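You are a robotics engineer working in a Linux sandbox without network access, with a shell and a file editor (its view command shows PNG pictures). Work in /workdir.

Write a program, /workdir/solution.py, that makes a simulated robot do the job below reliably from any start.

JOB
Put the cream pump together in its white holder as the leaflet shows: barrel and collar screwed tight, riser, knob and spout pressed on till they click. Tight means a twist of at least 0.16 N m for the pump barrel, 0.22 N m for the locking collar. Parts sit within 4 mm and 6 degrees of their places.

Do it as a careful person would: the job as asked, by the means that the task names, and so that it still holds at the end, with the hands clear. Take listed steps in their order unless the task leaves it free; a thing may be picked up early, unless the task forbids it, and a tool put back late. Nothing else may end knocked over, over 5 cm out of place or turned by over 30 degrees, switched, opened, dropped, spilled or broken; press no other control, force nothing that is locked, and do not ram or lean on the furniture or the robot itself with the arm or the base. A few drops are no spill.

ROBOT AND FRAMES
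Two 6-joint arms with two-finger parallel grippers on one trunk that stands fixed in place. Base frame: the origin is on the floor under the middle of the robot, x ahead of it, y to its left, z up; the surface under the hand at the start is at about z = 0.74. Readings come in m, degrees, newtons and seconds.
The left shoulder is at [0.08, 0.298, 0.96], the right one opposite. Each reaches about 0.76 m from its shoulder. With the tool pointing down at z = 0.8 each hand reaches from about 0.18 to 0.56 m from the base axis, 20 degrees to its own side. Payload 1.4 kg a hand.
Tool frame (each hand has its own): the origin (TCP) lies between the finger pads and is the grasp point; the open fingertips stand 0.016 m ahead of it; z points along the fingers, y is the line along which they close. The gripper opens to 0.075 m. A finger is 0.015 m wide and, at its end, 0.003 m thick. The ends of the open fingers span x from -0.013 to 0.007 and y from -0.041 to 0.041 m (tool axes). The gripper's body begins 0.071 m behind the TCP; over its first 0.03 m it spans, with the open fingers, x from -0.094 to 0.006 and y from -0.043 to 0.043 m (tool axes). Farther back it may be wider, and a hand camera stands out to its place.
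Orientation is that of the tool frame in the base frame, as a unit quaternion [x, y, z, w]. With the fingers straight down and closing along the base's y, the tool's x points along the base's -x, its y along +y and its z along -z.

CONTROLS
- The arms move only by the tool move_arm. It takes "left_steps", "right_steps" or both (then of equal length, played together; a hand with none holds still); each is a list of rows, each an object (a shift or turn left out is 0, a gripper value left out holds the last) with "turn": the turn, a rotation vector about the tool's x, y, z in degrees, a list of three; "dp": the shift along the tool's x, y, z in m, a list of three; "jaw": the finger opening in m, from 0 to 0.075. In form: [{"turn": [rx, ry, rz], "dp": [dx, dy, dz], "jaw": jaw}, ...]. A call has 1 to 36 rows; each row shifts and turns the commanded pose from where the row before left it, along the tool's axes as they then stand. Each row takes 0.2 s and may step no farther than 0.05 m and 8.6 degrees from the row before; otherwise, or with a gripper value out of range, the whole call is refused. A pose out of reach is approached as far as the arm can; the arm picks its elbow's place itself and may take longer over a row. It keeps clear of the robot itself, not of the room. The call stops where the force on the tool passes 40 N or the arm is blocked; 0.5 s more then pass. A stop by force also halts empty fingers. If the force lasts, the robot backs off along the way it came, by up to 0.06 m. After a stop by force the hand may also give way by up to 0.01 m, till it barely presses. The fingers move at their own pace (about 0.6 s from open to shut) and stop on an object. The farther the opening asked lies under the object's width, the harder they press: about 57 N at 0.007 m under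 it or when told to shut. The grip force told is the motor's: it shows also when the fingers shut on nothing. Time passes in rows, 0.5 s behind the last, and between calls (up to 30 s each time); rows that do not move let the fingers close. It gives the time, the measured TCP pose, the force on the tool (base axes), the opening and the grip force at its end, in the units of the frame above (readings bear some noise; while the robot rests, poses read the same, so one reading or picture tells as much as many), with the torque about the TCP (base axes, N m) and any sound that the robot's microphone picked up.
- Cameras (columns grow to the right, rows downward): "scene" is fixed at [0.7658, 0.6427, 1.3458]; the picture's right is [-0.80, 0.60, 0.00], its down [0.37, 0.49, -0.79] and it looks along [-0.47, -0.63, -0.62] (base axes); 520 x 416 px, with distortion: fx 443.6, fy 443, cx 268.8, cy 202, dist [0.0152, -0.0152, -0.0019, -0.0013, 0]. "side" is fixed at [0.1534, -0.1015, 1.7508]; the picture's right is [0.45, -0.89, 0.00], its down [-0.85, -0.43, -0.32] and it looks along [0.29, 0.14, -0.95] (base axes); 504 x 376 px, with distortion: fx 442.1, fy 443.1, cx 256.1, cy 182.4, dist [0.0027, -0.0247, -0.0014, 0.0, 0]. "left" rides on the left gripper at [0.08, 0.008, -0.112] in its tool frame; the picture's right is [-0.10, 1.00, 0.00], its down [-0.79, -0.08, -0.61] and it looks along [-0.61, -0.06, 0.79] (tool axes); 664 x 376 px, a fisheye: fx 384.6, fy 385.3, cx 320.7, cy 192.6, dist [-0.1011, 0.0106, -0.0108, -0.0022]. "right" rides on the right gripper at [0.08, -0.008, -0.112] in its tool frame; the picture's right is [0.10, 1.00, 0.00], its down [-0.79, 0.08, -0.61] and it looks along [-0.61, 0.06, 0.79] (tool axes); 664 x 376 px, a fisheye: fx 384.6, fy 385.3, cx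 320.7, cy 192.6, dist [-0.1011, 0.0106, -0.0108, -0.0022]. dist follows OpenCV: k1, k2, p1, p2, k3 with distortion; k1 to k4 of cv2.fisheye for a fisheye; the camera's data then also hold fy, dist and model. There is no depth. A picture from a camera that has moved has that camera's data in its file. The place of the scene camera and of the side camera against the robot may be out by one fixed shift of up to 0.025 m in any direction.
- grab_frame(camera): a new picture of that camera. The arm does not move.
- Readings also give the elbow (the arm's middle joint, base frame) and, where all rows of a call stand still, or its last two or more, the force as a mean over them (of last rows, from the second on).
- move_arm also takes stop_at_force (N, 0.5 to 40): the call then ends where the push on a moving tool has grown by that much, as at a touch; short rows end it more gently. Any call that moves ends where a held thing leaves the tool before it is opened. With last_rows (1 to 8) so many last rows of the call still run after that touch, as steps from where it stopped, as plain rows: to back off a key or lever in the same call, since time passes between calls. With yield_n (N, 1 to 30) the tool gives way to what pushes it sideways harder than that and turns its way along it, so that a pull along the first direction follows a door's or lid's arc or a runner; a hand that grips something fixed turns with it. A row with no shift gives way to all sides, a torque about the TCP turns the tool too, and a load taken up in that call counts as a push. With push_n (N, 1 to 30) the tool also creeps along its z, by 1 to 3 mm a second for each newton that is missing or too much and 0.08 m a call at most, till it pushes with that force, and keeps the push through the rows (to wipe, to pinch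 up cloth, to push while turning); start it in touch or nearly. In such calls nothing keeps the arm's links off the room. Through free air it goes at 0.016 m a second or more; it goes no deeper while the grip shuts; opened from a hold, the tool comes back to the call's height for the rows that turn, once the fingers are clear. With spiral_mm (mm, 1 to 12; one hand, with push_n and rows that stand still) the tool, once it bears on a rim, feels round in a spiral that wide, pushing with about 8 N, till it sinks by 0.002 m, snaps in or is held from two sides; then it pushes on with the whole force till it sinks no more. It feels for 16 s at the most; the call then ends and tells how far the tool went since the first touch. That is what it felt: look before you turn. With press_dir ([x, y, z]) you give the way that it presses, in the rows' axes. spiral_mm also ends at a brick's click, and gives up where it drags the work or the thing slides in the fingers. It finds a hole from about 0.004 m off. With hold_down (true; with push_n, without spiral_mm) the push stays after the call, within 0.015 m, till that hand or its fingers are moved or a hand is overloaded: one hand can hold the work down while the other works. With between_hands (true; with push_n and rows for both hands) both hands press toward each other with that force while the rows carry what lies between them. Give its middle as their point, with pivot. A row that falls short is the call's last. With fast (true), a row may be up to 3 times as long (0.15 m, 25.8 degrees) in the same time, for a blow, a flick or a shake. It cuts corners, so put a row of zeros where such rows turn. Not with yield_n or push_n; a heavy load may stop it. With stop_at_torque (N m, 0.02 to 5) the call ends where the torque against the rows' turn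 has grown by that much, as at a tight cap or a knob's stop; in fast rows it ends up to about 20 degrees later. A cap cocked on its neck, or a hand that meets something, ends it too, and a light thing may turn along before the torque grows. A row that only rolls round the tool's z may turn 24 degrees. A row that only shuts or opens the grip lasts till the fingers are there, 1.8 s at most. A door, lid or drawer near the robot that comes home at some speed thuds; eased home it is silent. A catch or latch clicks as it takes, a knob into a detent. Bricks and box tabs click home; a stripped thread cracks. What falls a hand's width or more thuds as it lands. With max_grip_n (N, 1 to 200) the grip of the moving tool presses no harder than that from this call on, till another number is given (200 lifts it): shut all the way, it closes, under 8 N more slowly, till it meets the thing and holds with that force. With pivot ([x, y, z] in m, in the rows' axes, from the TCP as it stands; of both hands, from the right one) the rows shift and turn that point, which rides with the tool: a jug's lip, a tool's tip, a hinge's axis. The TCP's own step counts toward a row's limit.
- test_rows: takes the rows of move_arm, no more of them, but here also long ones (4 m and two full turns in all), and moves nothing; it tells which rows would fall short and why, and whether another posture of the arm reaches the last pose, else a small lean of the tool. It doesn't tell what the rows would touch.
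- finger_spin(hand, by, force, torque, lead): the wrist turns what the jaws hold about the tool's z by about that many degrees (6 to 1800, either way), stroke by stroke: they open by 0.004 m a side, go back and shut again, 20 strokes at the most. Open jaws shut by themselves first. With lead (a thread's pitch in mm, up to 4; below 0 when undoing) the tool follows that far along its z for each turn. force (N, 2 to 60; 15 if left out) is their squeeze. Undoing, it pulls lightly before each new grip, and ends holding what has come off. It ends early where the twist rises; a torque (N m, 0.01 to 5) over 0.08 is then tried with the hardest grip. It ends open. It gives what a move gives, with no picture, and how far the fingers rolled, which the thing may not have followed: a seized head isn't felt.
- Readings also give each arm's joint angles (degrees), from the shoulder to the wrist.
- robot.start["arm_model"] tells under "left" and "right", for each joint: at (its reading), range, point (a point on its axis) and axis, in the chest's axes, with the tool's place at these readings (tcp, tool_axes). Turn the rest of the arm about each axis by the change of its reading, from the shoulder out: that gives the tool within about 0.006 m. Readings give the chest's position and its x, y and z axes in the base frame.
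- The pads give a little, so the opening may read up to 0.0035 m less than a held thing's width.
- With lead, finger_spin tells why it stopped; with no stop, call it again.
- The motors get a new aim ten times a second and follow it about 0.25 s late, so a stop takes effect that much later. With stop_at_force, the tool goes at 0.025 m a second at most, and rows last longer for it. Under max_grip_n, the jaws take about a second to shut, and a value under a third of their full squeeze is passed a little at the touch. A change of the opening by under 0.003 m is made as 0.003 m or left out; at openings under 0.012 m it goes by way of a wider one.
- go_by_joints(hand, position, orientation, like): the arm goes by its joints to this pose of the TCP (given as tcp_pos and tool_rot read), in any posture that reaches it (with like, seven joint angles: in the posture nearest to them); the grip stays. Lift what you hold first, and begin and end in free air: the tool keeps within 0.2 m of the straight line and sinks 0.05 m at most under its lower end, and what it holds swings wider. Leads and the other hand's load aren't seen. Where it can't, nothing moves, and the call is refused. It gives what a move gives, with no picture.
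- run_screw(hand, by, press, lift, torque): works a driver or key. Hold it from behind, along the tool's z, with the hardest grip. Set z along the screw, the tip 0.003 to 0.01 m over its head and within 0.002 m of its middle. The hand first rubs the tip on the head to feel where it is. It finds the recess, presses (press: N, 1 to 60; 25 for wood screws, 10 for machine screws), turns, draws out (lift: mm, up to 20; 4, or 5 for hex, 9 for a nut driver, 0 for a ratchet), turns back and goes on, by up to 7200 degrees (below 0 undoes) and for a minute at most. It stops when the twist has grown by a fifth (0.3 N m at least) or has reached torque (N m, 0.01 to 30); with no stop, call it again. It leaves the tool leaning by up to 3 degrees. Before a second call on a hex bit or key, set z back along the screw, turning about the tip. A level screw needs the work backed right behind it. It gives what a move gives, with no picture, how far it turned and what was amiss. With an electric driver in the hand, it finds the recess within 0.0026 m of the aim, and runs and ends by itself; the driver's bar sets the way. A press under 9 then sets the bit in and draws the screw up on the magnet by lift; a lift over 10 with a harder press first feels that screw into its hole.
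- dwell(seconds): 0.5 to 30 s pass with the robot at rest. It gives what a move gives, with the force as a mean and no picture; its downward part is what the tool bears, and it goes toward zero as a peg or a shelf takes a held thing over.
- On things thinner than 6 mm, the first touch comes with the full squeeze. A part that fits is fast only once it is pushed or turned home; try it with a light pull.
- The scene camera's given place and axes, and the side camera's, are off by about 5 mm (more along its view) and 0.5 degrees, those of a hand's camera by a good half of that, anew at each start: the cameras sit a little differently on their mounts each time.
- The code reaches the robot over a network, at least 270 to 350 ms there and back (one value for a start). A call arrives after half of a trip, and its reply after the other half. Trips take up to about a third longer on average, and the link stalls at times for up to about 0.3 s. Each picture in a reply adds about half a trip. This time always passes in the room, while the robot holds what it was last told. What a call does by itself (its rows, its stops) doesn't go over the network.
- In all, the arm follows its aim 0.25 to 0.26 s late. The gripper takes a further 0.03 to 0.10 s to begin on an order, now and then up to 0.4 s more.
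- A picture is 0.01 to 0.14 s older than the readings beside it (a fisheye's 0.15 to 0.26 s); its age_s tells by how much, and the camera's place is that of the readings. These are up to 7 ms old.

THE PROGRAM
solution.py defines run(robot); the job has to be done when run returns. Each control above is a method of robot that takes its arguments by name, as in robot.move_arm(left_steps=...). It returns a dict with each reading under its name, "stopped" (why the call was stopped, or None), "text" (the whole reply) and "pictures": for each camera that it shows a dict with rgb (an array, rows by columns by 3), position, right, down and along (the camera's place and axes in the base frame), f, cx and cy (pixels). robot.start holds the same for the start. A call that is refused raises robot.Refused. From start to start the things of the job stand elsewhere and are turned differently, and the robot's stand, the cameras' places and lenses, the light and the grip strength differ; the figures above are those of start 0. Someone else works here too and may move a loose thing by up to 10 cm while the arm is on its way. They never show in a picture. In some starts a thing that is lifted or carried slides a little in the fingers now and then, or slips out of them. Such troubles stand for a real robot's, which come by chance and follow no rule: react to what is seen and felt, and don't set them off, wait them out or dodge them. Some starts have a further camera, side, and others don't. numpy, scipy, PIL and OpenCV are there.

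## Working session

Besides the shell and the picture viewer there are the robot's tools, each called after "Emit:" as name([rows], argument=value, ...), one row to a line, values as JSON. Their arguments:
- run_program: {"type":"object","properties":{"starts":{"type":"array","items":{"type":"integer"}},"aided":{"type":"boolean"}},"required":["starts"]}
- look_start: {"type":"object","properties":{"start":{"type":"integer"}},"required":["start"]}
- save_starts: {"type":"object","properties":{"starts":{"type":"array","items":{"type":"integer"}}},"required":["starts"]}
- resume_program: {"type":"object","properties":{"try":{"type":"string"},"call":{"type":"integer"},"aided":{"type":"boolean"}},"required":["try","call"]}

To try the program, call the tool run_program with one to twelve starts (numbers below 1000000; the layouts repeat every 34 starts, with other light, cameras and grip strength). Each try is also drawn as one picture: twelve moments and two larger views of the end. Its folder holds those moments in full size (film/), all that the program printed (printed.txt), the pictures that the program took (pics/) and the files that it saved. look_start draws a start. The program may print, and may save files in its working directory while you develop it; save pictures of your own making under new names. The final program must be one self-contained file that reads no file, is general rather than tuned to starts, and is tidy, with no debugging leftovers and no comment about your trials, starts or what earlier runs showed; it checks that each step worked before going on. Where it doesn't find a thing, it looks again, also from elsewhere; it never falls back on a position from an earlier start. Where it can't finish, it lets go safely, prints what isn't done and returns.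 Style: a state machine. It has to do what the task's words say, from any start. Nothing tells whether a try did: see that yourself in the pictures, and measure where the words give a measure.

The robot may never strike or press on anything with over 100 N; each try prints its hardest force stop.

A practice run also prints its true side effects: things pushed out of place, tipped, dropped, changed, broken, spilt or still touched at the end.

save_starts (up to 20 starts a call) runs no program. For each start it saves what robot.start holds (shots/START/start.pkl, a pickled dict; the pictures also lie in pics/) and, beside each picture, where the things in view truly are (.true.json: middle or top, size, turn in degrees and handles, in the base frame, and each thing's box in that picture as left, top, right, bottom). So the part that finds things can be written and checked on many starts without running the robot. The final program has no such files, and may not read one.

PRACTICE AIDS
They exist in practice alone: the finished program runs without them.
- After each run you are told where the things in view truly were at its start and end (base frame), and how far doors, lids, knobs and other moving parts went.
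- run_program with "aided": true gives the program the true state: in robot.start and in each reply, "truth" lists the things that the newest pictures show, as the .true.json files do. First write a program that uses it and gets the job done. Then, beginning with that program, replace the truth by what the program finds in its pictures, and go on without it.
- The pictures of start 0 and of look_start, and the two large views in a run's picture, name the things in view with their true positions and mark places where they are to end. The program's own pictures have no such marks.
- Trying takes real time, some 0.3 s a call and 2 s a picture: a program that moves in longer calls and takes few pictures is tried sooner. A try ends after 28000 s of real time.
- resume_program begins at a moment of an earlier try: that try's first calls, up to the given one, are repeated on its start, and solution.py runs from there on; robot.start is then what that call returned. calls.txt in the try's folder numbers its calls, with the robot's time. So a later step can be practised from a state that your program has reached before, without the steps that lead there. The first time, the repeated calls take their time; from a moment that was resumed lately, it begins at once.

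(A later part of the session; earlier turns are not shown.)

```bash
cd /workdir && ls && wc -l src/*.py dev/*.py
```

```text
build.sh
dev
kin.py
pics
runs
shots
solution.py
src
start0
tmp
truth.py
up.py
   105 src/00_head.py
   205 src/10_shapes.py
    55 src/15_models.py
   136 src/20_camera.py
    69 src/25_fit.py
   209 src/30_belief.py
    98 src/35_hand.py
    72 src/38_terrain.py
   112 src/40_world.py
   193 src/50_arm.py
   115 src/55_grasp.py
   335 src/60_search.py
    32 src/65_steps.py
   126 src/68_plan.py
   151 src/70_cell.py
   173 src/72_join.py
   145 src/80_job.py
    99 dev/base.py
    54 dev/cal1.py
    40 dev/cal2.py
    21 dev/calm.py
    22 dev/e1.py
    32 dev/e2.py
    27 dev/e3.py
     8 dev/ed.py
    27 dev/fake.py
    52 dev/free.py
    33 dev/hooks.py
    37 dev/lib.py
    14 dev/moves.py
    19 dev/p1.py
    15 dev/p2.py
    13 dev/plot.py
    31 dev/refine.py
    75 dev/reg.py
    33 dev/replay.py
    28 dev/s1.py
    16 dev/s2.py
    11 dev/s3.py
    18 dev/s4.py
     9 dev/s5.py
    33 dev/s6.py
    20 dev/s7.py
    16 dev/s8.py
     4 dev/show.py
    14 dev/sv.py
    24 dev/t1.py
    18 dev/t10.py
    14 dev/t11.py
    23 dev/t12.py
     5 dev/t13.py
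    20 dev/t14.py
    19 dev/t15.py
    14 dev/t16.py
     8 dev/t17.py
    12 dev/t18.py
    12 dev/t19.py
    19 dev/t2.py
    12 dev/t20.py
     4 dev/t21.py
    14 dev/t22.py
    15 dev/t23.py
    10 dev/t24.py
    15 dev/t25.py
    24 dev/t26.py
    21 dev/t27.py
    11 dev/t28.py
    10 dev/t3.py
    21 dev/t4.py
    36 dev/t5.py
    13 dev/t6.py
    28 dev/t7.py
     8 dev/t8.py
    31 dev/t9.py
    25 dev/util.py
    17 dev/v1.py
    24 dev/view.py
    23 dev/x1.py
    11 dev/x2.py
    19 dev/x3.py
     6 dev/x4.py
     8 dev/x5.py
     6 dev/xb.py
   109 dev/xbase.py
  3861 total
```

```bash
cd /workdir && cat src/00_head.py src/10_shapes.py src/15_models.py
```

```text
"""Assembles the cream pump in its holder.

The hand cameras find the parts by matching the edges of their known shapes. One Kalman filter
holds the poses of all things together with the errors of the arms and of the camera mounts. A
state machine takes the parts in the leaflet's order, and checks each one before it goes on.
"""
import itertools
from dataclasses import dataclass
from functools import lru_cache

import cv2
import numpy as np
from scipy.linalg import block_diag
from scipy.spatial import ConvexHull
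from scipy.spatial.transform import Rotation

MM = 0.001
DEG = np.pi / 180
TABLE = 0.74
EX, EY, EZ = np.eye(3)


# ---------------------------------------------------------------------------------------------
# Poses are 4 x 4 matrices. A twist is a small turn (3) and a shift (3) in a pose's own axes.
# ---------------------------------------------------------------------------------------------

def pose(turn=None, shift=None):
    result = np.eye(4)
    if turn is not None:
        result[:3, :3] = turn
    if shift is not None:
        result[:3, 3] = shift
    return result


def shifted(x=0.0, y=0.0, z=0.0):
    return pose(shift=(x, y, z))


def turned(axis, angle):
    return pose(cv2.Rodrigues(np.asarray(axis, float) * angle)[0])


def inverse(frame):
    return pose(frame[:3, :3].T, -frame[:3, :3].T @ frame[:3, 3])


def carry(frame, points):
    return np.asarray(points, float) @ frame[:3, :3].T + frame[:3, 3]


def carry_all(frames, points):
    return points @ frames[:, :3, :3].transpose(0, 2, 1) + frames[:, None, :3, 3]


def from_twist(twist):
    return pose(cv2.Rodrigues(np.array(twist[:3], float))[0], twist[3:])


def to_twist(frame):
    return np.r_[Rotation.from_matrix(frame[:3, :3]).as_rotvec(), frame[:3, 3]]


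def adjoint(frame):
    """Takes a twist in the axes of `frame` to the axes that `frame` is given in."""
    result = np.zeros((6, 6))
    result[:3, :3] = result[3:, 3:] = frame[:3, :3]
    result[3:, :3] = np.cross(frame[:3, 3], frame[:3, :3].T).T
    return result


def length(vectors):
    return np.sqrt((np.asarray(vectors) ** 2).sum(-1))


def unit(vectors):
    return vectors / (length(vectors)[..., None] + 1e-12)


def angle_between(a, b):
    return np.arctan2(length(np.cross(a, b)), np.dot(a, b))


def swing(a, b):
    """The shortest turn that takes direction a to direction b."""
    return turned(unit(np.cross(a, b)), angle_between(a, b))


def heading(vector):
    return np.arctan2(vector[1], vector[0])


def wrapped(angle):
    return (angle + np.pi) % (2 * np.pi) - np.pi


def blend(start, end, share):
    return start @ from_twist(to_twist(inverse(start) @ end) * share)


def about(point, turn):
    """A turn about a point of the base frame."""
    return shifted(*point) @ turn @ shifted(*-np.asarray(point))


# ---------------------------------------------------------------------------------------------
# Shapes: convex solids less cuts, dimensioned in millimetres.
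# ---------------------------------------------------------------------------------------------

def along_line(start, end, step):
    count = max(1, round(length(end - start) / step))
    return start + (np.arange(count)[:, None] + 0.5) / count * (end - start)


def round_about(radius, step):
    count = max(12, round(2 * np.pi * radius / step))
    angles = (np.arange(count) + 0.5) / count * 2 * np.pi
    return np.c_[np.cos(angles), np.sin(angles), np.zeros(count)]


class Hull:
    """The convex solid between two quadrilaterals with matching corners."""

    def __init__(self, lower, upper):
        lower, upper = np.array(lower, float) * MM, np.array(upper, float) * MM
        self.corners = np.vstack([lower, upper])
        self.planes = np.unique(ConvexHull(self.corners).equations.round(8), axis=0)
        self.lines = [*zip(lower, np.roll(lower, 1, 0)), *zip(upper, np.roll(upper, 1, 0)),
                      *zip(lower, upper)]

    def distance(self, points):
        return (points @ self.planes[:, :3].T + self.planes[:, 3]).max(-1)

    def crossing(self, eye, rays):
        """How far along each ray it enters and leaves the solid."""
        rate = rays @ self.planes[:, :3].T + 1e-12
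        reach = -(self.planes[:, :3] @ eye + self.planes[:, 3]) / rate
        return np.where(rate < 0, reach, -np.inf).max(1), np.where(rate > 0, reach, np.inf).min(1)

    def edges(self, step):
        """Points on the sharp edges, with the direction of the edge."""
        runs = [(along_line(a, b, step), unit(b - a)) for a, b in self.lines]
        return np.vstack([np.c_[points, np.tile(way, (len(points), 1))] for points, way in runs])

    def limbs(self, eye, step):
        """Points where a curved face turns away from the eye, with direction and normal."""
        return np.empty((0, 9))

    def skin(self, step):
        grid = self.corners[[0, 1, 3, 2, 4, 5, 7, 6]].reshape(2, 2, 2, 3)
        for axis in range(3):
            start, end = np.split(grid, 2, axis)
            count = 2 + int(length(end - start).max() / step)
            grid = np.concatenate(np.linspace(start, end, count), axis)
        outside = np.ones(grid.shape[:3], bool)
        outside[1:-1, 1:-1, 1:-1] = False
        return grid[outside]


class Cylinder:
    def __init__(self, diameter, start, end):
        start, end = np.array(start, float) * MM, np.array(end, float) * MM
        self.radius, self.height = diameter * MM / 2, length(end - start)
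        self.frame = pose(shift=start) @ swing(EZ, unit(end - start))
        self.back = inverse(self.frame)

    def distance(self, points):
        local = carry(self.back, points)
        out = length(local[..., :2]) - self.radius
        beyond = abs(local[..., 2] - self.height / 2) - self.height / 2
        return np.where((out > 0) & (beyond > 0), np.hypot(out, beyond), np.maximum(out, beyond))

    def crossing(self, eye, rays):
        eye, rays = carry(self.back, eye), rays @ self.frame[:3, :3] + 1e-12
        spread = (rays[:, :2] ** 2).sum(1)
        middle = -(rays[:, :2] @ eye[:2]) / spread
        half = np.sqrt(np.maximum(middle ** 2 - (eye[:2] @ eye[:2] - self.radius ** 2) / spread, 0))
        ends = (np.array([[0], [self.height]]) - eye[2]) / rays[:, 2]
        return np.maximum(middle - half, ends.min(0)), np.minimum(middle + half, ends.max(0))

    def edges(self, step):
        ring = round_about(self.radius, step)
        ways = np.cross(EZ, ring) @ self.frame[:3, :3].T
        return np.vstack([np.c_[carry(self.frame, ring * self.radius + EZ * z), ways]
                          for z in (0, self.height)])

    def limbs(self, eye, step):
        eye = carry(self.back, eye)
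        if length(eye[:2]) <= self.radius:
            return np.empty((0, 9))
        angles = heading(eye) + np.arccos(self.radius / length(eye[:2])) * np.array([-1, 1])
        axis = along_line(0 * EZ, EZ * self.height, step)
        normals = np.repeat(np.c_[np.cos(angles), np.sin(angles), [0, 0]], len(axis), 0)
        points = carry(self.frame, np.tile(axis, (2, 1)) + normals * self.radius)
        return np.c_[points, np.tile(self.frame[:3, 2], (len(points), 1)),
                     normals @ self.frame[:3, :3].T]

    def skin(self, step):
        ring = round_about(self.radius, step) * self.radius
        levels = np.linspace(0, self.height, 2 + int(self.height / step))
        return carry(self.frame, np.vstack([ring + EZ * z for z in levels]))


class Sphere:
    def __init__(self, diameter, height):
        self.radius, self.centre = diameter * MM / 2, EZ * height * MM

    def distance(self, points):
        return length(points - self.centre) - self.radius

    def crossing(self, eye, rays):
        eye, spread = eye - self.centre, (rays ** 2).sum(1)
        middle = -(rays @ eye) / spread
        half = np.sqrt(np.maximum(middle ** 2 - (eye @ eye - self.radius ** 2) / spread, 0))
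        return middle - half, middle + half

    def edges(self, step):
        return np.empty((0, 6))

    def limbs(self, eye, step):
        toward = unit(eye - self.centre)
        ring = carry(swing(EZ, toward), round_about(self.radius, step))
        normals = unit(ring + toward * self.radius / length(eye - self.centre))
        return np.c_[self.centre + normals * self.radius, np.cross(toward, ring), normals]

    def skin(self, step):
        return self.centre + self.radius * np.vstack([round_about(self.radius, step), EZ, -EZ])


def rectangle(x0, x1, y0, y1, z):
    return [(x0, y0, z), (x1, y0, z), (x1, y1, z), (x0, y1, z)]


def box(x0, x1, y0, y1, z0, z1):
    return Hull(rectangle(x0, x1, y0, y1, z0), rectangle(x0, x1, y0, y1, z1))


def post(diameter, z0, z1, x=0.0, y=0.0):
    return Cylinder(diameter, (x, y, z0), (x, y, z1))


@dataclass
class Outline:
    """Edge points as one eye sees them, in the shape's own axes."""
    points: np.ndarray
    ways: np.ndarray        # along the edge
    normals: np.ndarray     # out of the shape
    outer: np.ndarray       # true where the background lies on the other side

    def __getitem__(self, keep):
        return Outline(self.points[keep], self.ways[keep], self.normals[keep], self.outer[keep])

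    def __len__(self):
        return len(self.points)


class Shape:
    """`tone` tells how the shape stands out from its background. Cuts must not overlap."""

    def __init__(self, tone, solids, cuts=(), marks=(), step=2):
        self.tone, self.solids, self.cuts, self.step = tone, list(solids), list(cuts), step * MM
        self.skin = np.vstack([solid.skin(3 * self.step) for solid in self.solids])
        self.centre = (self.skin.min(0) + self.skin.max(0)) / 2
        self.radius = length(self.skin - self.centre).max()
        self.creases = np.vstack([self.convex_edges(), *map(self.painted, marks)])

    def distance(self, points):
        result = np.min([solid.distance(points) for solid in self.solids], axis=0)
        for cut in self.cuts:
            result = np.maximum(result, -cut.distance(points))
        return result

    def convex_edges(self):
        """Those edges of the solids and cuts that have air on three sides in the whole."""
        edges = np.vstack([piece.edges(self.step) for piece in self.solids + self.cuts])
        across = unit(np.cross(edges[:, 3:], (0.3, 0.5, 0.8)))
        ring = round_about(1, 0.2)
        around = (ring[:, 0, None, None] * across
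                  + ring[:, 1, None, None] * np.cross(edges[:, 3:], across))
        inside = self.distance(edges[:, :3] + 0.2 * MM * around) < 0
        normals = -unit((around * inside[..., None]).sum(0))
        return np.c_[edges, normals][(inside.mean(0) > 0.1) & (inside.mean(0) < 0.4)]

    def painted(self, band):
        """The borders of a band of another colour round a post."""
        edges = band.edges(self.step)
        outward = unit(np.cross(edges[:, 3:], EZ))
        return np.c_[edges, unit(outward + 0.5 * unit(edges[:, 2:3] - edges[:, 2].mean()) * EZ)]

    def thickness(self, eye, rays, near, far):
        """How much of the shape each ray passes through between `near` and `far`."""
        total = np.zeros(len(rays))
        holes = [cut.crossing(eye, rays) for cut in self.cuts]
        for solid in self.solids:
            enter, leave = solid.crossing(eye, rays)
            enter, leave = np.maximum(enter, near), np.minimum(leave, far)
            total += np.maximum(leave - enter, 0)
            for start, end in holes:
                total -= np.maximum(np.minimum(leave, end) - np.maximum(enter, start), 0)
        return total * length(rays)

    def outline(self, eye):
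        rows = np.vstack([self.creases] + [solid.limbs(eye, self.step) for solid in self.solids])
        points, ways, normals = rows[:, :3], rows[:, 3:6], rows[:, 6:]
        rays = points + 0.2 * MM * normals - eye
        seen = self.thickness(eye, rays, 0, 1) < 0.02 * MM
        outer = self.thickness(eye, rays, 1, 9) < 0.02 * MM
        return Outline(points, ways, normals, outer)[seen]


# The parts stand on z = 0. Holder, body and cover have x toward the riser's end.
BARREL_X, RISER_X = -29.0, 35.0

HOLDER = Shape("plain", [box(-72, 72, -42.6, 42.6, -7, 0), box(-66.8, 8.8, -38.3, 38.3, 0, 10),
                         box(8.8, 66.8, -30.2, 30.2, 0, 10)],
               [box(-55.6, -2.4, -26.7, 26.7, 0, 10), box(-2.4, 55.6, -18.7, 18.7, 0, 10)], step=3)
BODY = Shape("dark", [box(-55, -3.2, -25.9, 25.9, 0, 20.2), box(-3.2, 55, -18, 18, 0, 20.2),
                      post(32.6, 20.2, 30.4, BARREL_X), post(31.8, 20.2, 41.5, RISER_X)],
             [post(16.3, 16, 30.4, BARREL_X), post(22.7, 22, 41.5, RISER_X)])
BALL = Shape("chrome", [Sphere(14, 7)], step=1.2)
BARREL = Shape("plain", [post(41.2, 0, 85.4), post(34.1, 85.4, 101)],
               [post(34, 0, 12), post(29.5, 12, 101)])
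RISER = Shape("plain", [post(22, 0, 108.6), post(15.9, 108.6, 121.2)], [post(9.3, 0, 121.2)])
SPRING = Shape("coil", [post(24, 0, 55)])
PLUNGER = Shape("plain", [post(25.6, 0, 13.6), post(13.9, 13.6, 64.8), post(8, 64.8, 75)],
                marks=[post(25.6, 4.7, 8.8)])
COVER = Shape("plain", [box(-59.3, 60.7, -28.1, 28.1, 9.5, 12.9), box(-59.3, 60.7, -28.1, -25.3, 0, 9.5),
                        box(-59.3, 60.7, 25.3, 28.1, 0, 9.5)],
              [post(34.9, 9.5, 12.9, BARREL_X), post(23.9, 9.5, 12.9, RISER_X)])
COLLAR = Shape("dark", [post(49.5, 0, 20.4)], [post(35, 0, 16.5), post(15.4, 16.5, 20.4)])
KNOB = Shape("red", [post(28.6, 0, 14.2), post(35.3, 14.2, 22.3)])
SPOUT = Shape("dark", [post(24.4, 0, 27.4), Cylinder(10.3, (0, 0, 22), (0, -52.6, 22)),
                       Cylinder(10.3, (0, -50.6, 22), (0, -56, 15.4)), post(10.3, 7.6, 17.4, 0, -56)])

PLATE = box(-120, 120, -100, 100, -8, 0)
BOARD = Shape("blue", [PLATE], step=6)
LEFT_RESTS = Shape("plain", [post(14, 0, 16, 65, 57), post(37, 0, 8, -10, 57),
                             post(14, 0, 8, -85, 57), post(14, 0, 8, -85, 17)],
                   [post(28, 0, 8, -10, 57)])
RIGHT_RESTS = Shape("plain", [post(31, 0, 20, 0, 50), post(22, 0, 16, 75, 75),
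                              box(65, 85, 35, 41, 0, 31)])
SCREWS = Shape("plain", [post(8, -1, 0.5, 66, y) for y in (-36.6, 36.6)])
LEAFLET = Shape("plain", [Hull(rectangle(-210, 210, -96, 96, 0), rectangle(-210, 210, -2, 2, 265))],
                step=12)
CHEST = Shape("dark", [box(0, 170, -440, 440, 850, 895)], step=12)
NECK = Shape("dark", [post(100, 895, 1300)], step=12)
NEIGHBOUR = Shape("plain", [box(200, 900, -150, 150, 740, 850)], step=50)       # the work of others


def finger(side, opening=0.0):
    """The solids of one finger in the tool's axes."""
    levels = [(-6.1, 5.9, 0, 2.75, 16), (-28.7, 5.5, 0.7, 7.6, -9.8), (-39.1, 5.3, 1.6, 12.3, -21),
              (-57.4, 6, 3.2, 17.1, -34), (-95, 6.7, 3.2, 22.2, -48.5), (-95, 7.4, 4, 24.9, -62)]
    faces = [rectangle(x0, x1, side * (y0 + opening / 2), side * (y1 + opening / 2), z)
             for x0, x1, y0, y1, z in levels]
    return [Hull(a, b) for a, b in zip(faces, faces[1:])]


FINGERS = {side: Shape("dark", finger(side), step=3) for side in (-1, 1)}
FINGERTIPS = {side: finger(side)[0].skin(3.5 * MM) for side in (-1, 1)}
PALM = Shape("dark", [box(-96, 8, -56, 56, -88, -60), post(62, -200, -88, -44)], step=6)
CAMERA = Shape("dark", [box(-14, 70, -10, 10, -126, -112), box(64, 98, -20, 20, -132, -98)], step=4)
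LINKS = {1: Shape("plain", [post(90, 70, 290)], step=15),
         2: Shape("plain", [Cylinder(90, (-30, 0, 0), (-60, 0, 245))], step=12),
         3: Shape("dark", [box(-92, 34, -36, 36, -34, 106)], step=8)}
```

```bash
cd /workdir && cat src/20_camera.py src/25_fit.py src/30_belief.py
```

```text
# ---------------------------------------------------------------------------------------------
# Pictures, and the fit of a shape's outline to them.
# ---------------------------------------------------------------------------------------------

class Lens:
    def __init__(self, data):
        self.focal = np.array([data["f"], data["fy"]])
        self.centre = np.array([data["cx"], data["cy"]])
        self.bend = np.r_[np.asarray(data["dist"])[::-1], 1]
        self.size = np.array(np.shape(data["rgb"])[1::-1])

    def project(self, points):
        off_axis = length(points[..., :2]) + 1e-12
        angle = np.arctan2(off_axis, points[..., 2])
        radius = angle * np.polyval(self.bend, np.minimum(angle, 1.1) ** 2)
        return points[..., :2] * (radius / off_axis)[..., None] * self.focal + self.centre

    def ray(self, pixels):
        flat = (np.asarray(pixels, float) - self.centre) / self.focal
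        angle = radius = length(flat)
        for _ in range(10):
            angle = radius / np.polyval(self.bend, np.minimum(angle, 1.1) ** 2)
        return np.concatenate([unit(flat) * np.sin(angle)[..., None], np.cos(angle)[..., None]], -1)

    def shows(self, pixels, margin=3):
        within = ((pixels > margin) & (pixels < self.size - 1 - margin)).all(-1)
        return within & (length((pixels - self.centre) / self.focal) < 0.85)


class Picture(Lens):
    """A fisheye picture with the opening of the fingers in it."""

    def __init__(self, data, gap):
        super().__init__(data)
        self.rgb, self.gap = np.asarray(data["rgb"]), gap

    @property
    @lru_cache(maxsize=4)
    def slopes(self):
        """The colour gradients along the columns and rows, and the size of their grain."""
        smooth = cv2.GaussianBlur(self.rgb.astype(np.float32), (0, 0), 0.8)
        slopes = [cv2.Scharr(smooth, -1, dx, 1 - dx, scale=1 / 32) for dx in (1, 0)]
        unclipped = (smooth.max(2) < 245) & (smooth.max(2) > 50)
        return *slopes, float(np.median(abs(slopes[0][unclipped])))


def sample(image, pixels):
    if not len(pixels):
        return np.zeros(pixels.shape[:-1] + image.shape[2:], image.dtype)
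    flat = pixels.reshape(len(pixels), -1, 2).astype(np.float32)
    values = cv2.remap(image, flat, None, cv2.INTER_LINEAR, borderMode=cv2.BORDER_REPLICATE)
    return values.reshape(pixels.shape[:-1] + image.shape[2:])


# The change of colour on leaving a shape of that tone.
LEAVING = {"dark": (0.33, 0.33, 0.33), "blue": (0.7, 0, -0.7), "red": (-0.3, 0.55, 0.4)}


class Trace:
    """An outline laid over a picture, with the likeliest edges across each of its points."""
    CHOICES = 4

    def __init__(self, picture, shape, outline, relative):
        self.picture, self.shape, self.outline = picture, shape, outline
        points = carry(relative, outline.points)
        self.pixels = picture.project(points)
        self.scale = picture.focal[0] / length(carry(relative, shape.centre))
        moves = np.stack([picture.project(points + 1e-4 * axis) - self.pixels
                          for axis in relative[:3, :3].T], 1) / 1e-4
        self.stride = np.einsum("nkp,nk->np", moves, outline.ways) * shape.step
        across = unit(self.stride[:, ::-1] * (1, -1))
        outward = np.einsum("nkp,nk,np->n", moves, outline.normals, across)
        self.across = across * np.where(outward < 0, -1, 1)[:, None]
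        rate = np.einsum("nkp,np->nk", moves, self.across)
        self.jacobian = np.c_[np.cross(outline.points, rate), rate]
        self.weights = np.minimum(length(self.stride) / 8, 1)
        if shape.tone in LEAVING:
            self.weights *= np.where(outline.outer, 1, 0.4)
        elif shape.tone == "coil":
            self.weights *= outline.outer

    def slopes(self, offsets, strides):
        """The colour gradients across and along each point, at offsets across and strides along."""
        pixels = (self.pixels[:, None, None] + self.across[:, None, None] * offsets[:, None]
                  + self.stride[:, None, None] * np.array(strides)[:, None, None])
        gx, gy = (sample(image, pixels) for image in self.picture.slopes[:2])
        nx, ny = self.across.T[..., None, None, None]
        return gx * nx + gy * ny, gy * nx - gx * ny

    def contrast(self, offsets):
        """The strength of an edge of the expected kind at these offsets across each point."""
        normal, sideways = (slope.mean(1) for slope in self.slopes(offsets, (-0.4, 0, 0.4)))
        strength = length(normal) / 3 ** 0.5
        if self.shape.tone == "coil":
            return self.coil_contrast(offsets, strength)
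        if self.shape.tone in LEAVING:
            strength = np.where(self.outline.outer[:, None], normal @ LEAVING[self.shape.tone], strength)
        return strength - 0.7 * length(sideways) / 3 ** 0.5

    def coil_contrast(self, offsets, strength):
        """A spring ends where its turns do: it is busy within and calm without."""
        turns = abs(self.slopes(offsets, np.linspace(-1.7, 1.7, 9))[1].mean(-1)).mean(1)
        sides = -14 * np.gradient(np.sqrt(turns + self.picture.slopes[2]), offsets, axis=1)
        beyond = np.max([abs(self.slopes(offsets + gap, (0,))[0].mean((1, 3)))
                         for gap in 3 + np.arange(5) * MM * self.scale], 0)
        ends = (strength - beyond) * self.outline.outer[:, None]
        return np.where(abs(self.outline.ways[:, 2:]) > 0.5, sides, ends)

    def search(self, reach):
        offsets = np.arange(-reach - 1.5, reach + 1.6, 0.5)
        contrast = np.maximum(self.contrast(offsets), 0)
        before, here, after = contrast[:, :-2], contrast[:, 1:-1], contrast[:, 2:]
        peaks = np.where((here > before) & (here >= after), here, 0)
        places = offsets[1:-1] + 0.25 * (before - after) / np.minimum(before - 2 * here + after, -1e-6)
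        faint = 0.8 + 2 * self.picture.slopes[2]
        merit = peaks ** 2 / (peaks ** 2 + faint ** 2) * (0.6 + 0.4 * peaks / (peaks + 4 * faint))
        best = np.argsort(-merit, 1)[:, :self.CHOICES]
        self.merits = np.take_along_axis(merit, best, 1)
        self.offsets = np.where(self.merits > 0, np.take_along_axis(places, best, 1), 0)

    def affinity(self, twists, blur):
        misses = self.offsets - (twists @ self.jacobian.T)[..., None]
        return self.merits * np.exp(-0.5 * (misses / blur) ** 2)

    def pull(self, twists, blur):
        """The normal equations that draw each of these twists toward the edges near it."""
        share = self.affinity(twists, blur) ** 2
        share *= self.weights[:, None] / (share.sum(-1, keepdims=True) + 0.05) / blur ** 2
        return ((self.jacobian.T * share.sum(-1)[:, None]) @ self.jacobian,
                (share * self.offsets).sum(-1) @ self.jacobian)

    def support(self, twists, blur=1.2):
        """The weight of the points that lie on an edge."""
        return self.affinity(twists, blur).max(-1) @ self.weights


@dataclass
class Fit:
    relative: np.ndarray        # the shape's pose in the camera's frame
    information: np.ndarray
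    support: float              # how much of the outline lies on edges
    expected: float             # how much of it is in view

    @property
    def share(self):
        return self.support / (self.expected + 0.5)


def seen_outline(picture, shape, relative, screens):
    """The outline less what is out of the picture or behind the screens (shape, pose)."""
    outline = shape.outline(inverse(relative)[:3, 3])
    points = carry(relative, outline.points + 0.3 * MM * outline.normals)
    keep = picture.shows(picture.project(points))
    for screen, place in screens:
        centre = carry(place, screen.centre)
        near = keep & (length(np.cross(unit(points), centre)) < screen.radius)
        if near.any():
            far = 2 if shape is SPRING and screen is BARREL else 1      # its mouth looks like a turn
            hidden = screen.thickness(inverse(place)[:3, 3], points[near] @ place[:3, :3], 0, far)
            keep[near] = hidden < 0.02 * MM
    return outline[keep]


def trace_of(picture, shape, relative, screens):
    return Trace(picture, shape, seen_outline(picture, shape, relative, screens), relative)


def fit_outlines(guesses, prior):
    """The poses at which some shapes lie best on the edges in pictures. Each guess is a picture, a
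    shape, its pose and its screens, and `prior` is the joint covariance of the poses' twists."""
    stiffness, root = np.linalg.inv(prior), np.linalg.cholesky(prior)
    parts = [slice(6 * index, 6 * index + 6) for index in range(len(guesses))]
    draws = np.random.default_rng(0).normal(size=(150, len(prior)))
    draws[0], twist = 0, np.zeros(len(prior))
    for stage in range(3):
        traces = [trace_of(picture, shape, relative @ from_twist(twist[part]), screens)
                  for (picture, shape, relative, screens), part in zip(guesses, parts)]
        doubt = np.concatenate([length(trace.jacobian @ root[part]) for trace, part in zip(traces, parts)])
        reach = np.clip(2.5 * np.percentile(doubt, 80) / 4 ** stage, 3, 45) if len(doubt) else 3
        for trace in traces:
            trace.search(reach)
        steps = draws[:int(reach * 5) - 14] @ root.T / 4 ** stage
        for blur in np.geomspace(max(1.2, reach / 7), 0.7, 6 if len(steps) > 1 else 3):
            information, pull = np.zeros((len(steps), *prior.shape)), np.zeros(steps.shape)
            for trace, part in zip(traces, parts):
                information[:, part, part], pull[:, part] = trace.pull(steps[:, part], blur)
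            steps = np.linalg.solve(information + stiffness, (pull - stiffness @ twist)[..., None])[..., 0]
        support = np.array([trace.support(steps[:, part]) for trace, part in zip(traces, parts)])
        best = np.argmax(support.sum(0) - 0.5 * (((twist + steps) @ stiffness) * (twist + steps)).sum(1))
        for part in parts:
            twist[part] = to_twist(from_twist(twist[part]) @ from_twist(steps[best, part]))
        if reach == 3:
            break
    return [Fit(guess[2] @ from_twist(twist[part]), information[best, part, part], found, trace.weights.sum())
            for guess, part, found, trace in zip(guesses, parts, support[:, best], traces)]


def slack_of(shape, relative):
    """What the fit of a shape may be wrong by as a whole, as its model isn't exact."""
    toward = inverse(relative)[:3, 3] - shape.centre
    slack = np.diag(spread(0.25, 0.15) ** 2)
    slack[3:, 3:] += np.outer(toward, toward) * (0.25 * MM / shape.radius) ** 2
    return slack * (16 if shape.tone == "coil" else 1)


# ---------------------------------------------------------------------------------------------
# What the robot believes: a tree of uncertain frames under one Kalman filter.
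# ---------------------------------------------------------------------------------------------

def spread(turn, shift):
    """Standard deviations of a twist, from degrees and millimetres (one value or three each)."""
    return np.r_[np.broadcast_to(turn, 3) * DEG, np.broadcast_to(shift, 3) * MM]


def seen(origin, target):
    return inverse(origin.pose()) @ target.pose()


class Belief:
    def __init__(self):
        self.covariance = np.zeros((0, 0))
        self.members = []

    def enrol(self, member, deviations):
        size = len(self.covariance)
        self.covariance = np.pad(self.covariance, (0, len(deviations)))
        self.covariance[size:, size:] = np.diag(np.square(deviations))
        self.members.append(member)
        return slice(size, size + len(deviations))

    def dismiss(self, count):
        """Forgets the members that came last."""
        del self.members[len(self.members) - count:]
        size = self.members[-1].part.stop
        self.covariance = self.covariance[:size, :size].copy()

    def rewrite(self, part, rows, noise):
        """Makes a part of the state a linear function of the old state, plus noise."""
        self.covariance[part] = rows @ self.covariance
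        self.covariance[:, part] = self.covariance @ rows.T
        self.covariance[part, part] += noise

    def rows(self, part):
        return np.eye(part.stop - part.start, len(self.covariance), part.start)

    @staticmethod
    def between(origin, target):
        """The pose of one frame in another, and how it depends on the state."""
        relative = seen(origin, target)
        return relative, target.jacobian() - adjoint(inverse(relative)) @ origin.jacobian()

    def constrain(self, rows, deviation):
        """Takes in that these functions of the state are right to within `deviation`."""
        cross = self.covariance @ rows.T
        self.covariance -= cross @ np.linalg.solve(rows @ cross + deviation ** 2 * np.eye(len(rows)), cross.T)

    def observe(self, pairs, fits, slack, wobble):
        """Takes in fits of one frame's pose in another. `slack` is the covariance of what the fits
        may be wrong by, and `wobble` one of the state that is added if they come as a surprise."""
        information = block_diag(*(fit.information for fit in fits))
        rows = np.vstack([self.between(*pair)[1] for pair in pairs])

        def misses():
            return np.concatenate([to_twist(inverse(seen(*pair)) @ fit.relative)
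                                   for pair, fit in zip(pairs, fits)])

        for scale in (0, 1, 4, 16):
            cross = (self.covariance + scale * wobble) @ rows.T
            gain = np.linalg.solve(np.eye(len(rows)) + information @ (rows @ cross + slack), information)
            if misses() @ gain @ misses() < 10 + 1.5 * len(rows):
                break
        moved = np.zeros(len(cross))
        for _ in range(2):
            step = cross @ gain @ (misses() + rows @ moved) - moved
            moved += step
            for member in self.members:
                member.nudge(step[member.part])
        shrink = cross @ gain @ cross.T
        self.covariance += scale * wobble - (shrink + shrink.T) / 2


class Frame:
    def __init__(self, belief, parent, local, deviations):
        self.belief, self.parent, self.local = belief, parent, local
        self.part = belief.enrol(self, deviations)

    def pose(self):
        return self.parent.pose() @ self.local if self.parent else self.local

    def jacobian(self):
        rows = self.belief.rows(self.part)
        return rows + adjoint(inverse(self.local)) @ self.parent.jacobian() if self.parent else rows

    def nudge(self, step):
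        self.local = self.local @ from_twist(step)

    def reset(self, parent, local):
        """Puts the frame somewhere new and forgets what was known of it."""
        self.parent, self.local = parent, local
        self.belief.rewrite(self.part, 0 * self.belief.rows(self.part), 0)

    def attach(self, parent):
        """Hands the frame over to another parent where it stands."""
        local, rows = (self.belief.between(parent, self) if parent
                       else (self.pose(), self.jacobian()))
        self.parent, self.local = parent, local
        self.belief.rewrite(self.part, rows, 0)

    def turn_axes(self, turn):
        self.local = self.local @ turn
        self.belief.rewrite(self.part, adjoint(inverse(turn)) @ self.belief.rows(self.part), 0)

    def unseen_move(self, deviations, pivot):
        """The covariance of a move told in the axes of `pivot`, a pose in the base frame."""
        rates = self.belief.rows(self.part).T @ adjoint(inverse(self.pose()) @ pivot) * deviations
        return rates @ rates.T

    def loosen(self, deviations, pivot):
        self.belief.covariance += self.unseen_move(deviations, pivot)


class Thing(Frame):
    def __init__(self, belief, name, shape):
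        super().__init__(belief, None, np.eye(4), np.zeros(6))
        self.name, self.shape, self.known, self.missed_at = name, shape, False, []

    def lose(self):
        """It isn't where it was believed to be."""
        self.missed_at.append(self.pose())
        self.reset(None, self.pose())
        self.known = False

    def centre(self):
        return carry(self.pose(), self.shape.centre)

    def doubt(self, turn, shift):
        """Allows for a move about the thing's centre (degrees and millimetres, base axes)."""
        self.loosen(spread(turn, shift), shifted(*self.centre()))

    def straighten(self):
        """Turns the axes of a round thing about its own z so that x is level."""
        place = self.pose()
        if self.shape is BALL:
            self.turn_axes(about(BALL.centre, pose(place[:3, :3].T)))
        elif self.shape in SYMMETRIC:
            self.turn_axes(turned(EZ, np.arctan2(-place[2, 0], place[2, 1])))

    def held(self):
        return isinstance(self.parent, Hand)

    def wobble(self):
        """A small move that may have come about unseen."""
        if self.held():
            return self.unseen_move(spread((0.5, 1.5, 0.5), (0.7, 0.1, 0.7)), self.parent.pose())
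        return self.unseen_move(spread((0.3, 0.3, 1), (1, 1, 0.3)), shifted(*self.centre()))


# The arm: swing about the upright, shoulder, elbow, wrist pitch, wrist yaw and roll.
SHOULDER_OUT, UPPER_ARM, FOREARM, WRIST = 0.02, 0.264, np.hypot(0.06, 0.245), 0.0741
AXES = (2, 1, 1, 1, 0, 2)
ELBOW_BEND = np.arctan2(0.06, 0.245)
TOOL = np.array([0.044, 0, 0.1663])
LOWEST = np.array([-148, -88, 14, -85, -85, -118]) * DEG
HIGHEST = np.array([148, 118, 175, 85, 85, 118]) * DEG
STIFFNESS = np.array([6, 6, 8, 1.2, 0.4, 0.2]) / DEG       # N m per radian


class Kinematics:
    def __init__(self, base):
        self.base = base

    def links(self, joints):
        """A frame on the axis of each joint, turned with it, and last the tool's."""
        shifts = [0, EX * SHOULDER_OUT, EZ * UPPER_ARM, (-0.06, 0, 0.245), EZ * WRIST, 0]
        frames = [self.base]
        for axis, shift, angle in zip(AXES, shifts, np.moveaxis(joints, -1, 0)):
            step, i, j = np.tile(np.eye(4), angle.shape + (1, 1)), (axis + 1) % 3, (axis + 2) % 3
            step[..., i, i] = step[..., j, j] = np.cos(angle)
            step[..., j, i], step[..., i, j], step[..., :3, 3] = np.sin(angle), -np.sin(angle), shift
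            frames.append(frames[-1] @ step)
        return frames[1:] + [frames[-1] @ pose(shift=TOOL)]

    def forward(self, joints):
        return self.links(joints)[-1]

    def rates(self, joints):
        """The tool's twist for a turn of each joint."""
        *frames, tool = self.links(joints)
        frames = inverse(tool) @ np.array(frames)
        axes = frames[range(6), :3, AXES]
        return np.c_[axes, np.cross(frames[:, :3, 3], axes)].T

    def solve(self, tools):
        """Joint angles for one tool pose or an array of them; NaN where it is too far."""
        tools = inverse(self.base) @ tools
        turn = tools[..., :3, :3]
        x, y, z = np.moveaxis(tools[..., :3, 3] - turn @ TOOL, -1, 0)
        swung = np.arctan2(y, x)
        cos, sin = np.cos(swung)[..., None], np.sin(swung)[..., None]
        outward = cos * turn[..., 0, :] + sin * turn[..., 1, :]
        sideways = cos * turn[..., 1, :] - sin * turn[..., 0, :]
        pitch = np.arctan2(outward[..., 2], turn[..., 2, 2]) % (2 * np.pi)
        out = np.hypot(x, y) - SHOULDER_OUT - WRIST * np.sin(pitch)
        up = z - WRIST * np.cos(pitch)
        bend = (out ** 2 + up ** 2 - UPPER_ARM ** 2 - FOREARM ** 2) / (2 * UPPER_ARM * FOREARM)
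        bend = np.arccos(np.where(abs(bend) < 1, bend, np.nan))
        shoulder = np.arctan2(out, up) - np.arctan2(FOREARM * np.sin(bend),
                                                    UPPER_ARM + FOREARM * np.cos(bend))
        elbow = bend + ELBOW_BEND
        return np.stack([swung, shoulder, elbow, pitch - shoulder - elbow,
                         -np.arcsin(np.clip(sideways[..., 2], -1, 1)),
                         np.arctan2(sideways[..., 0], sideways[..., 1])], -1)
```

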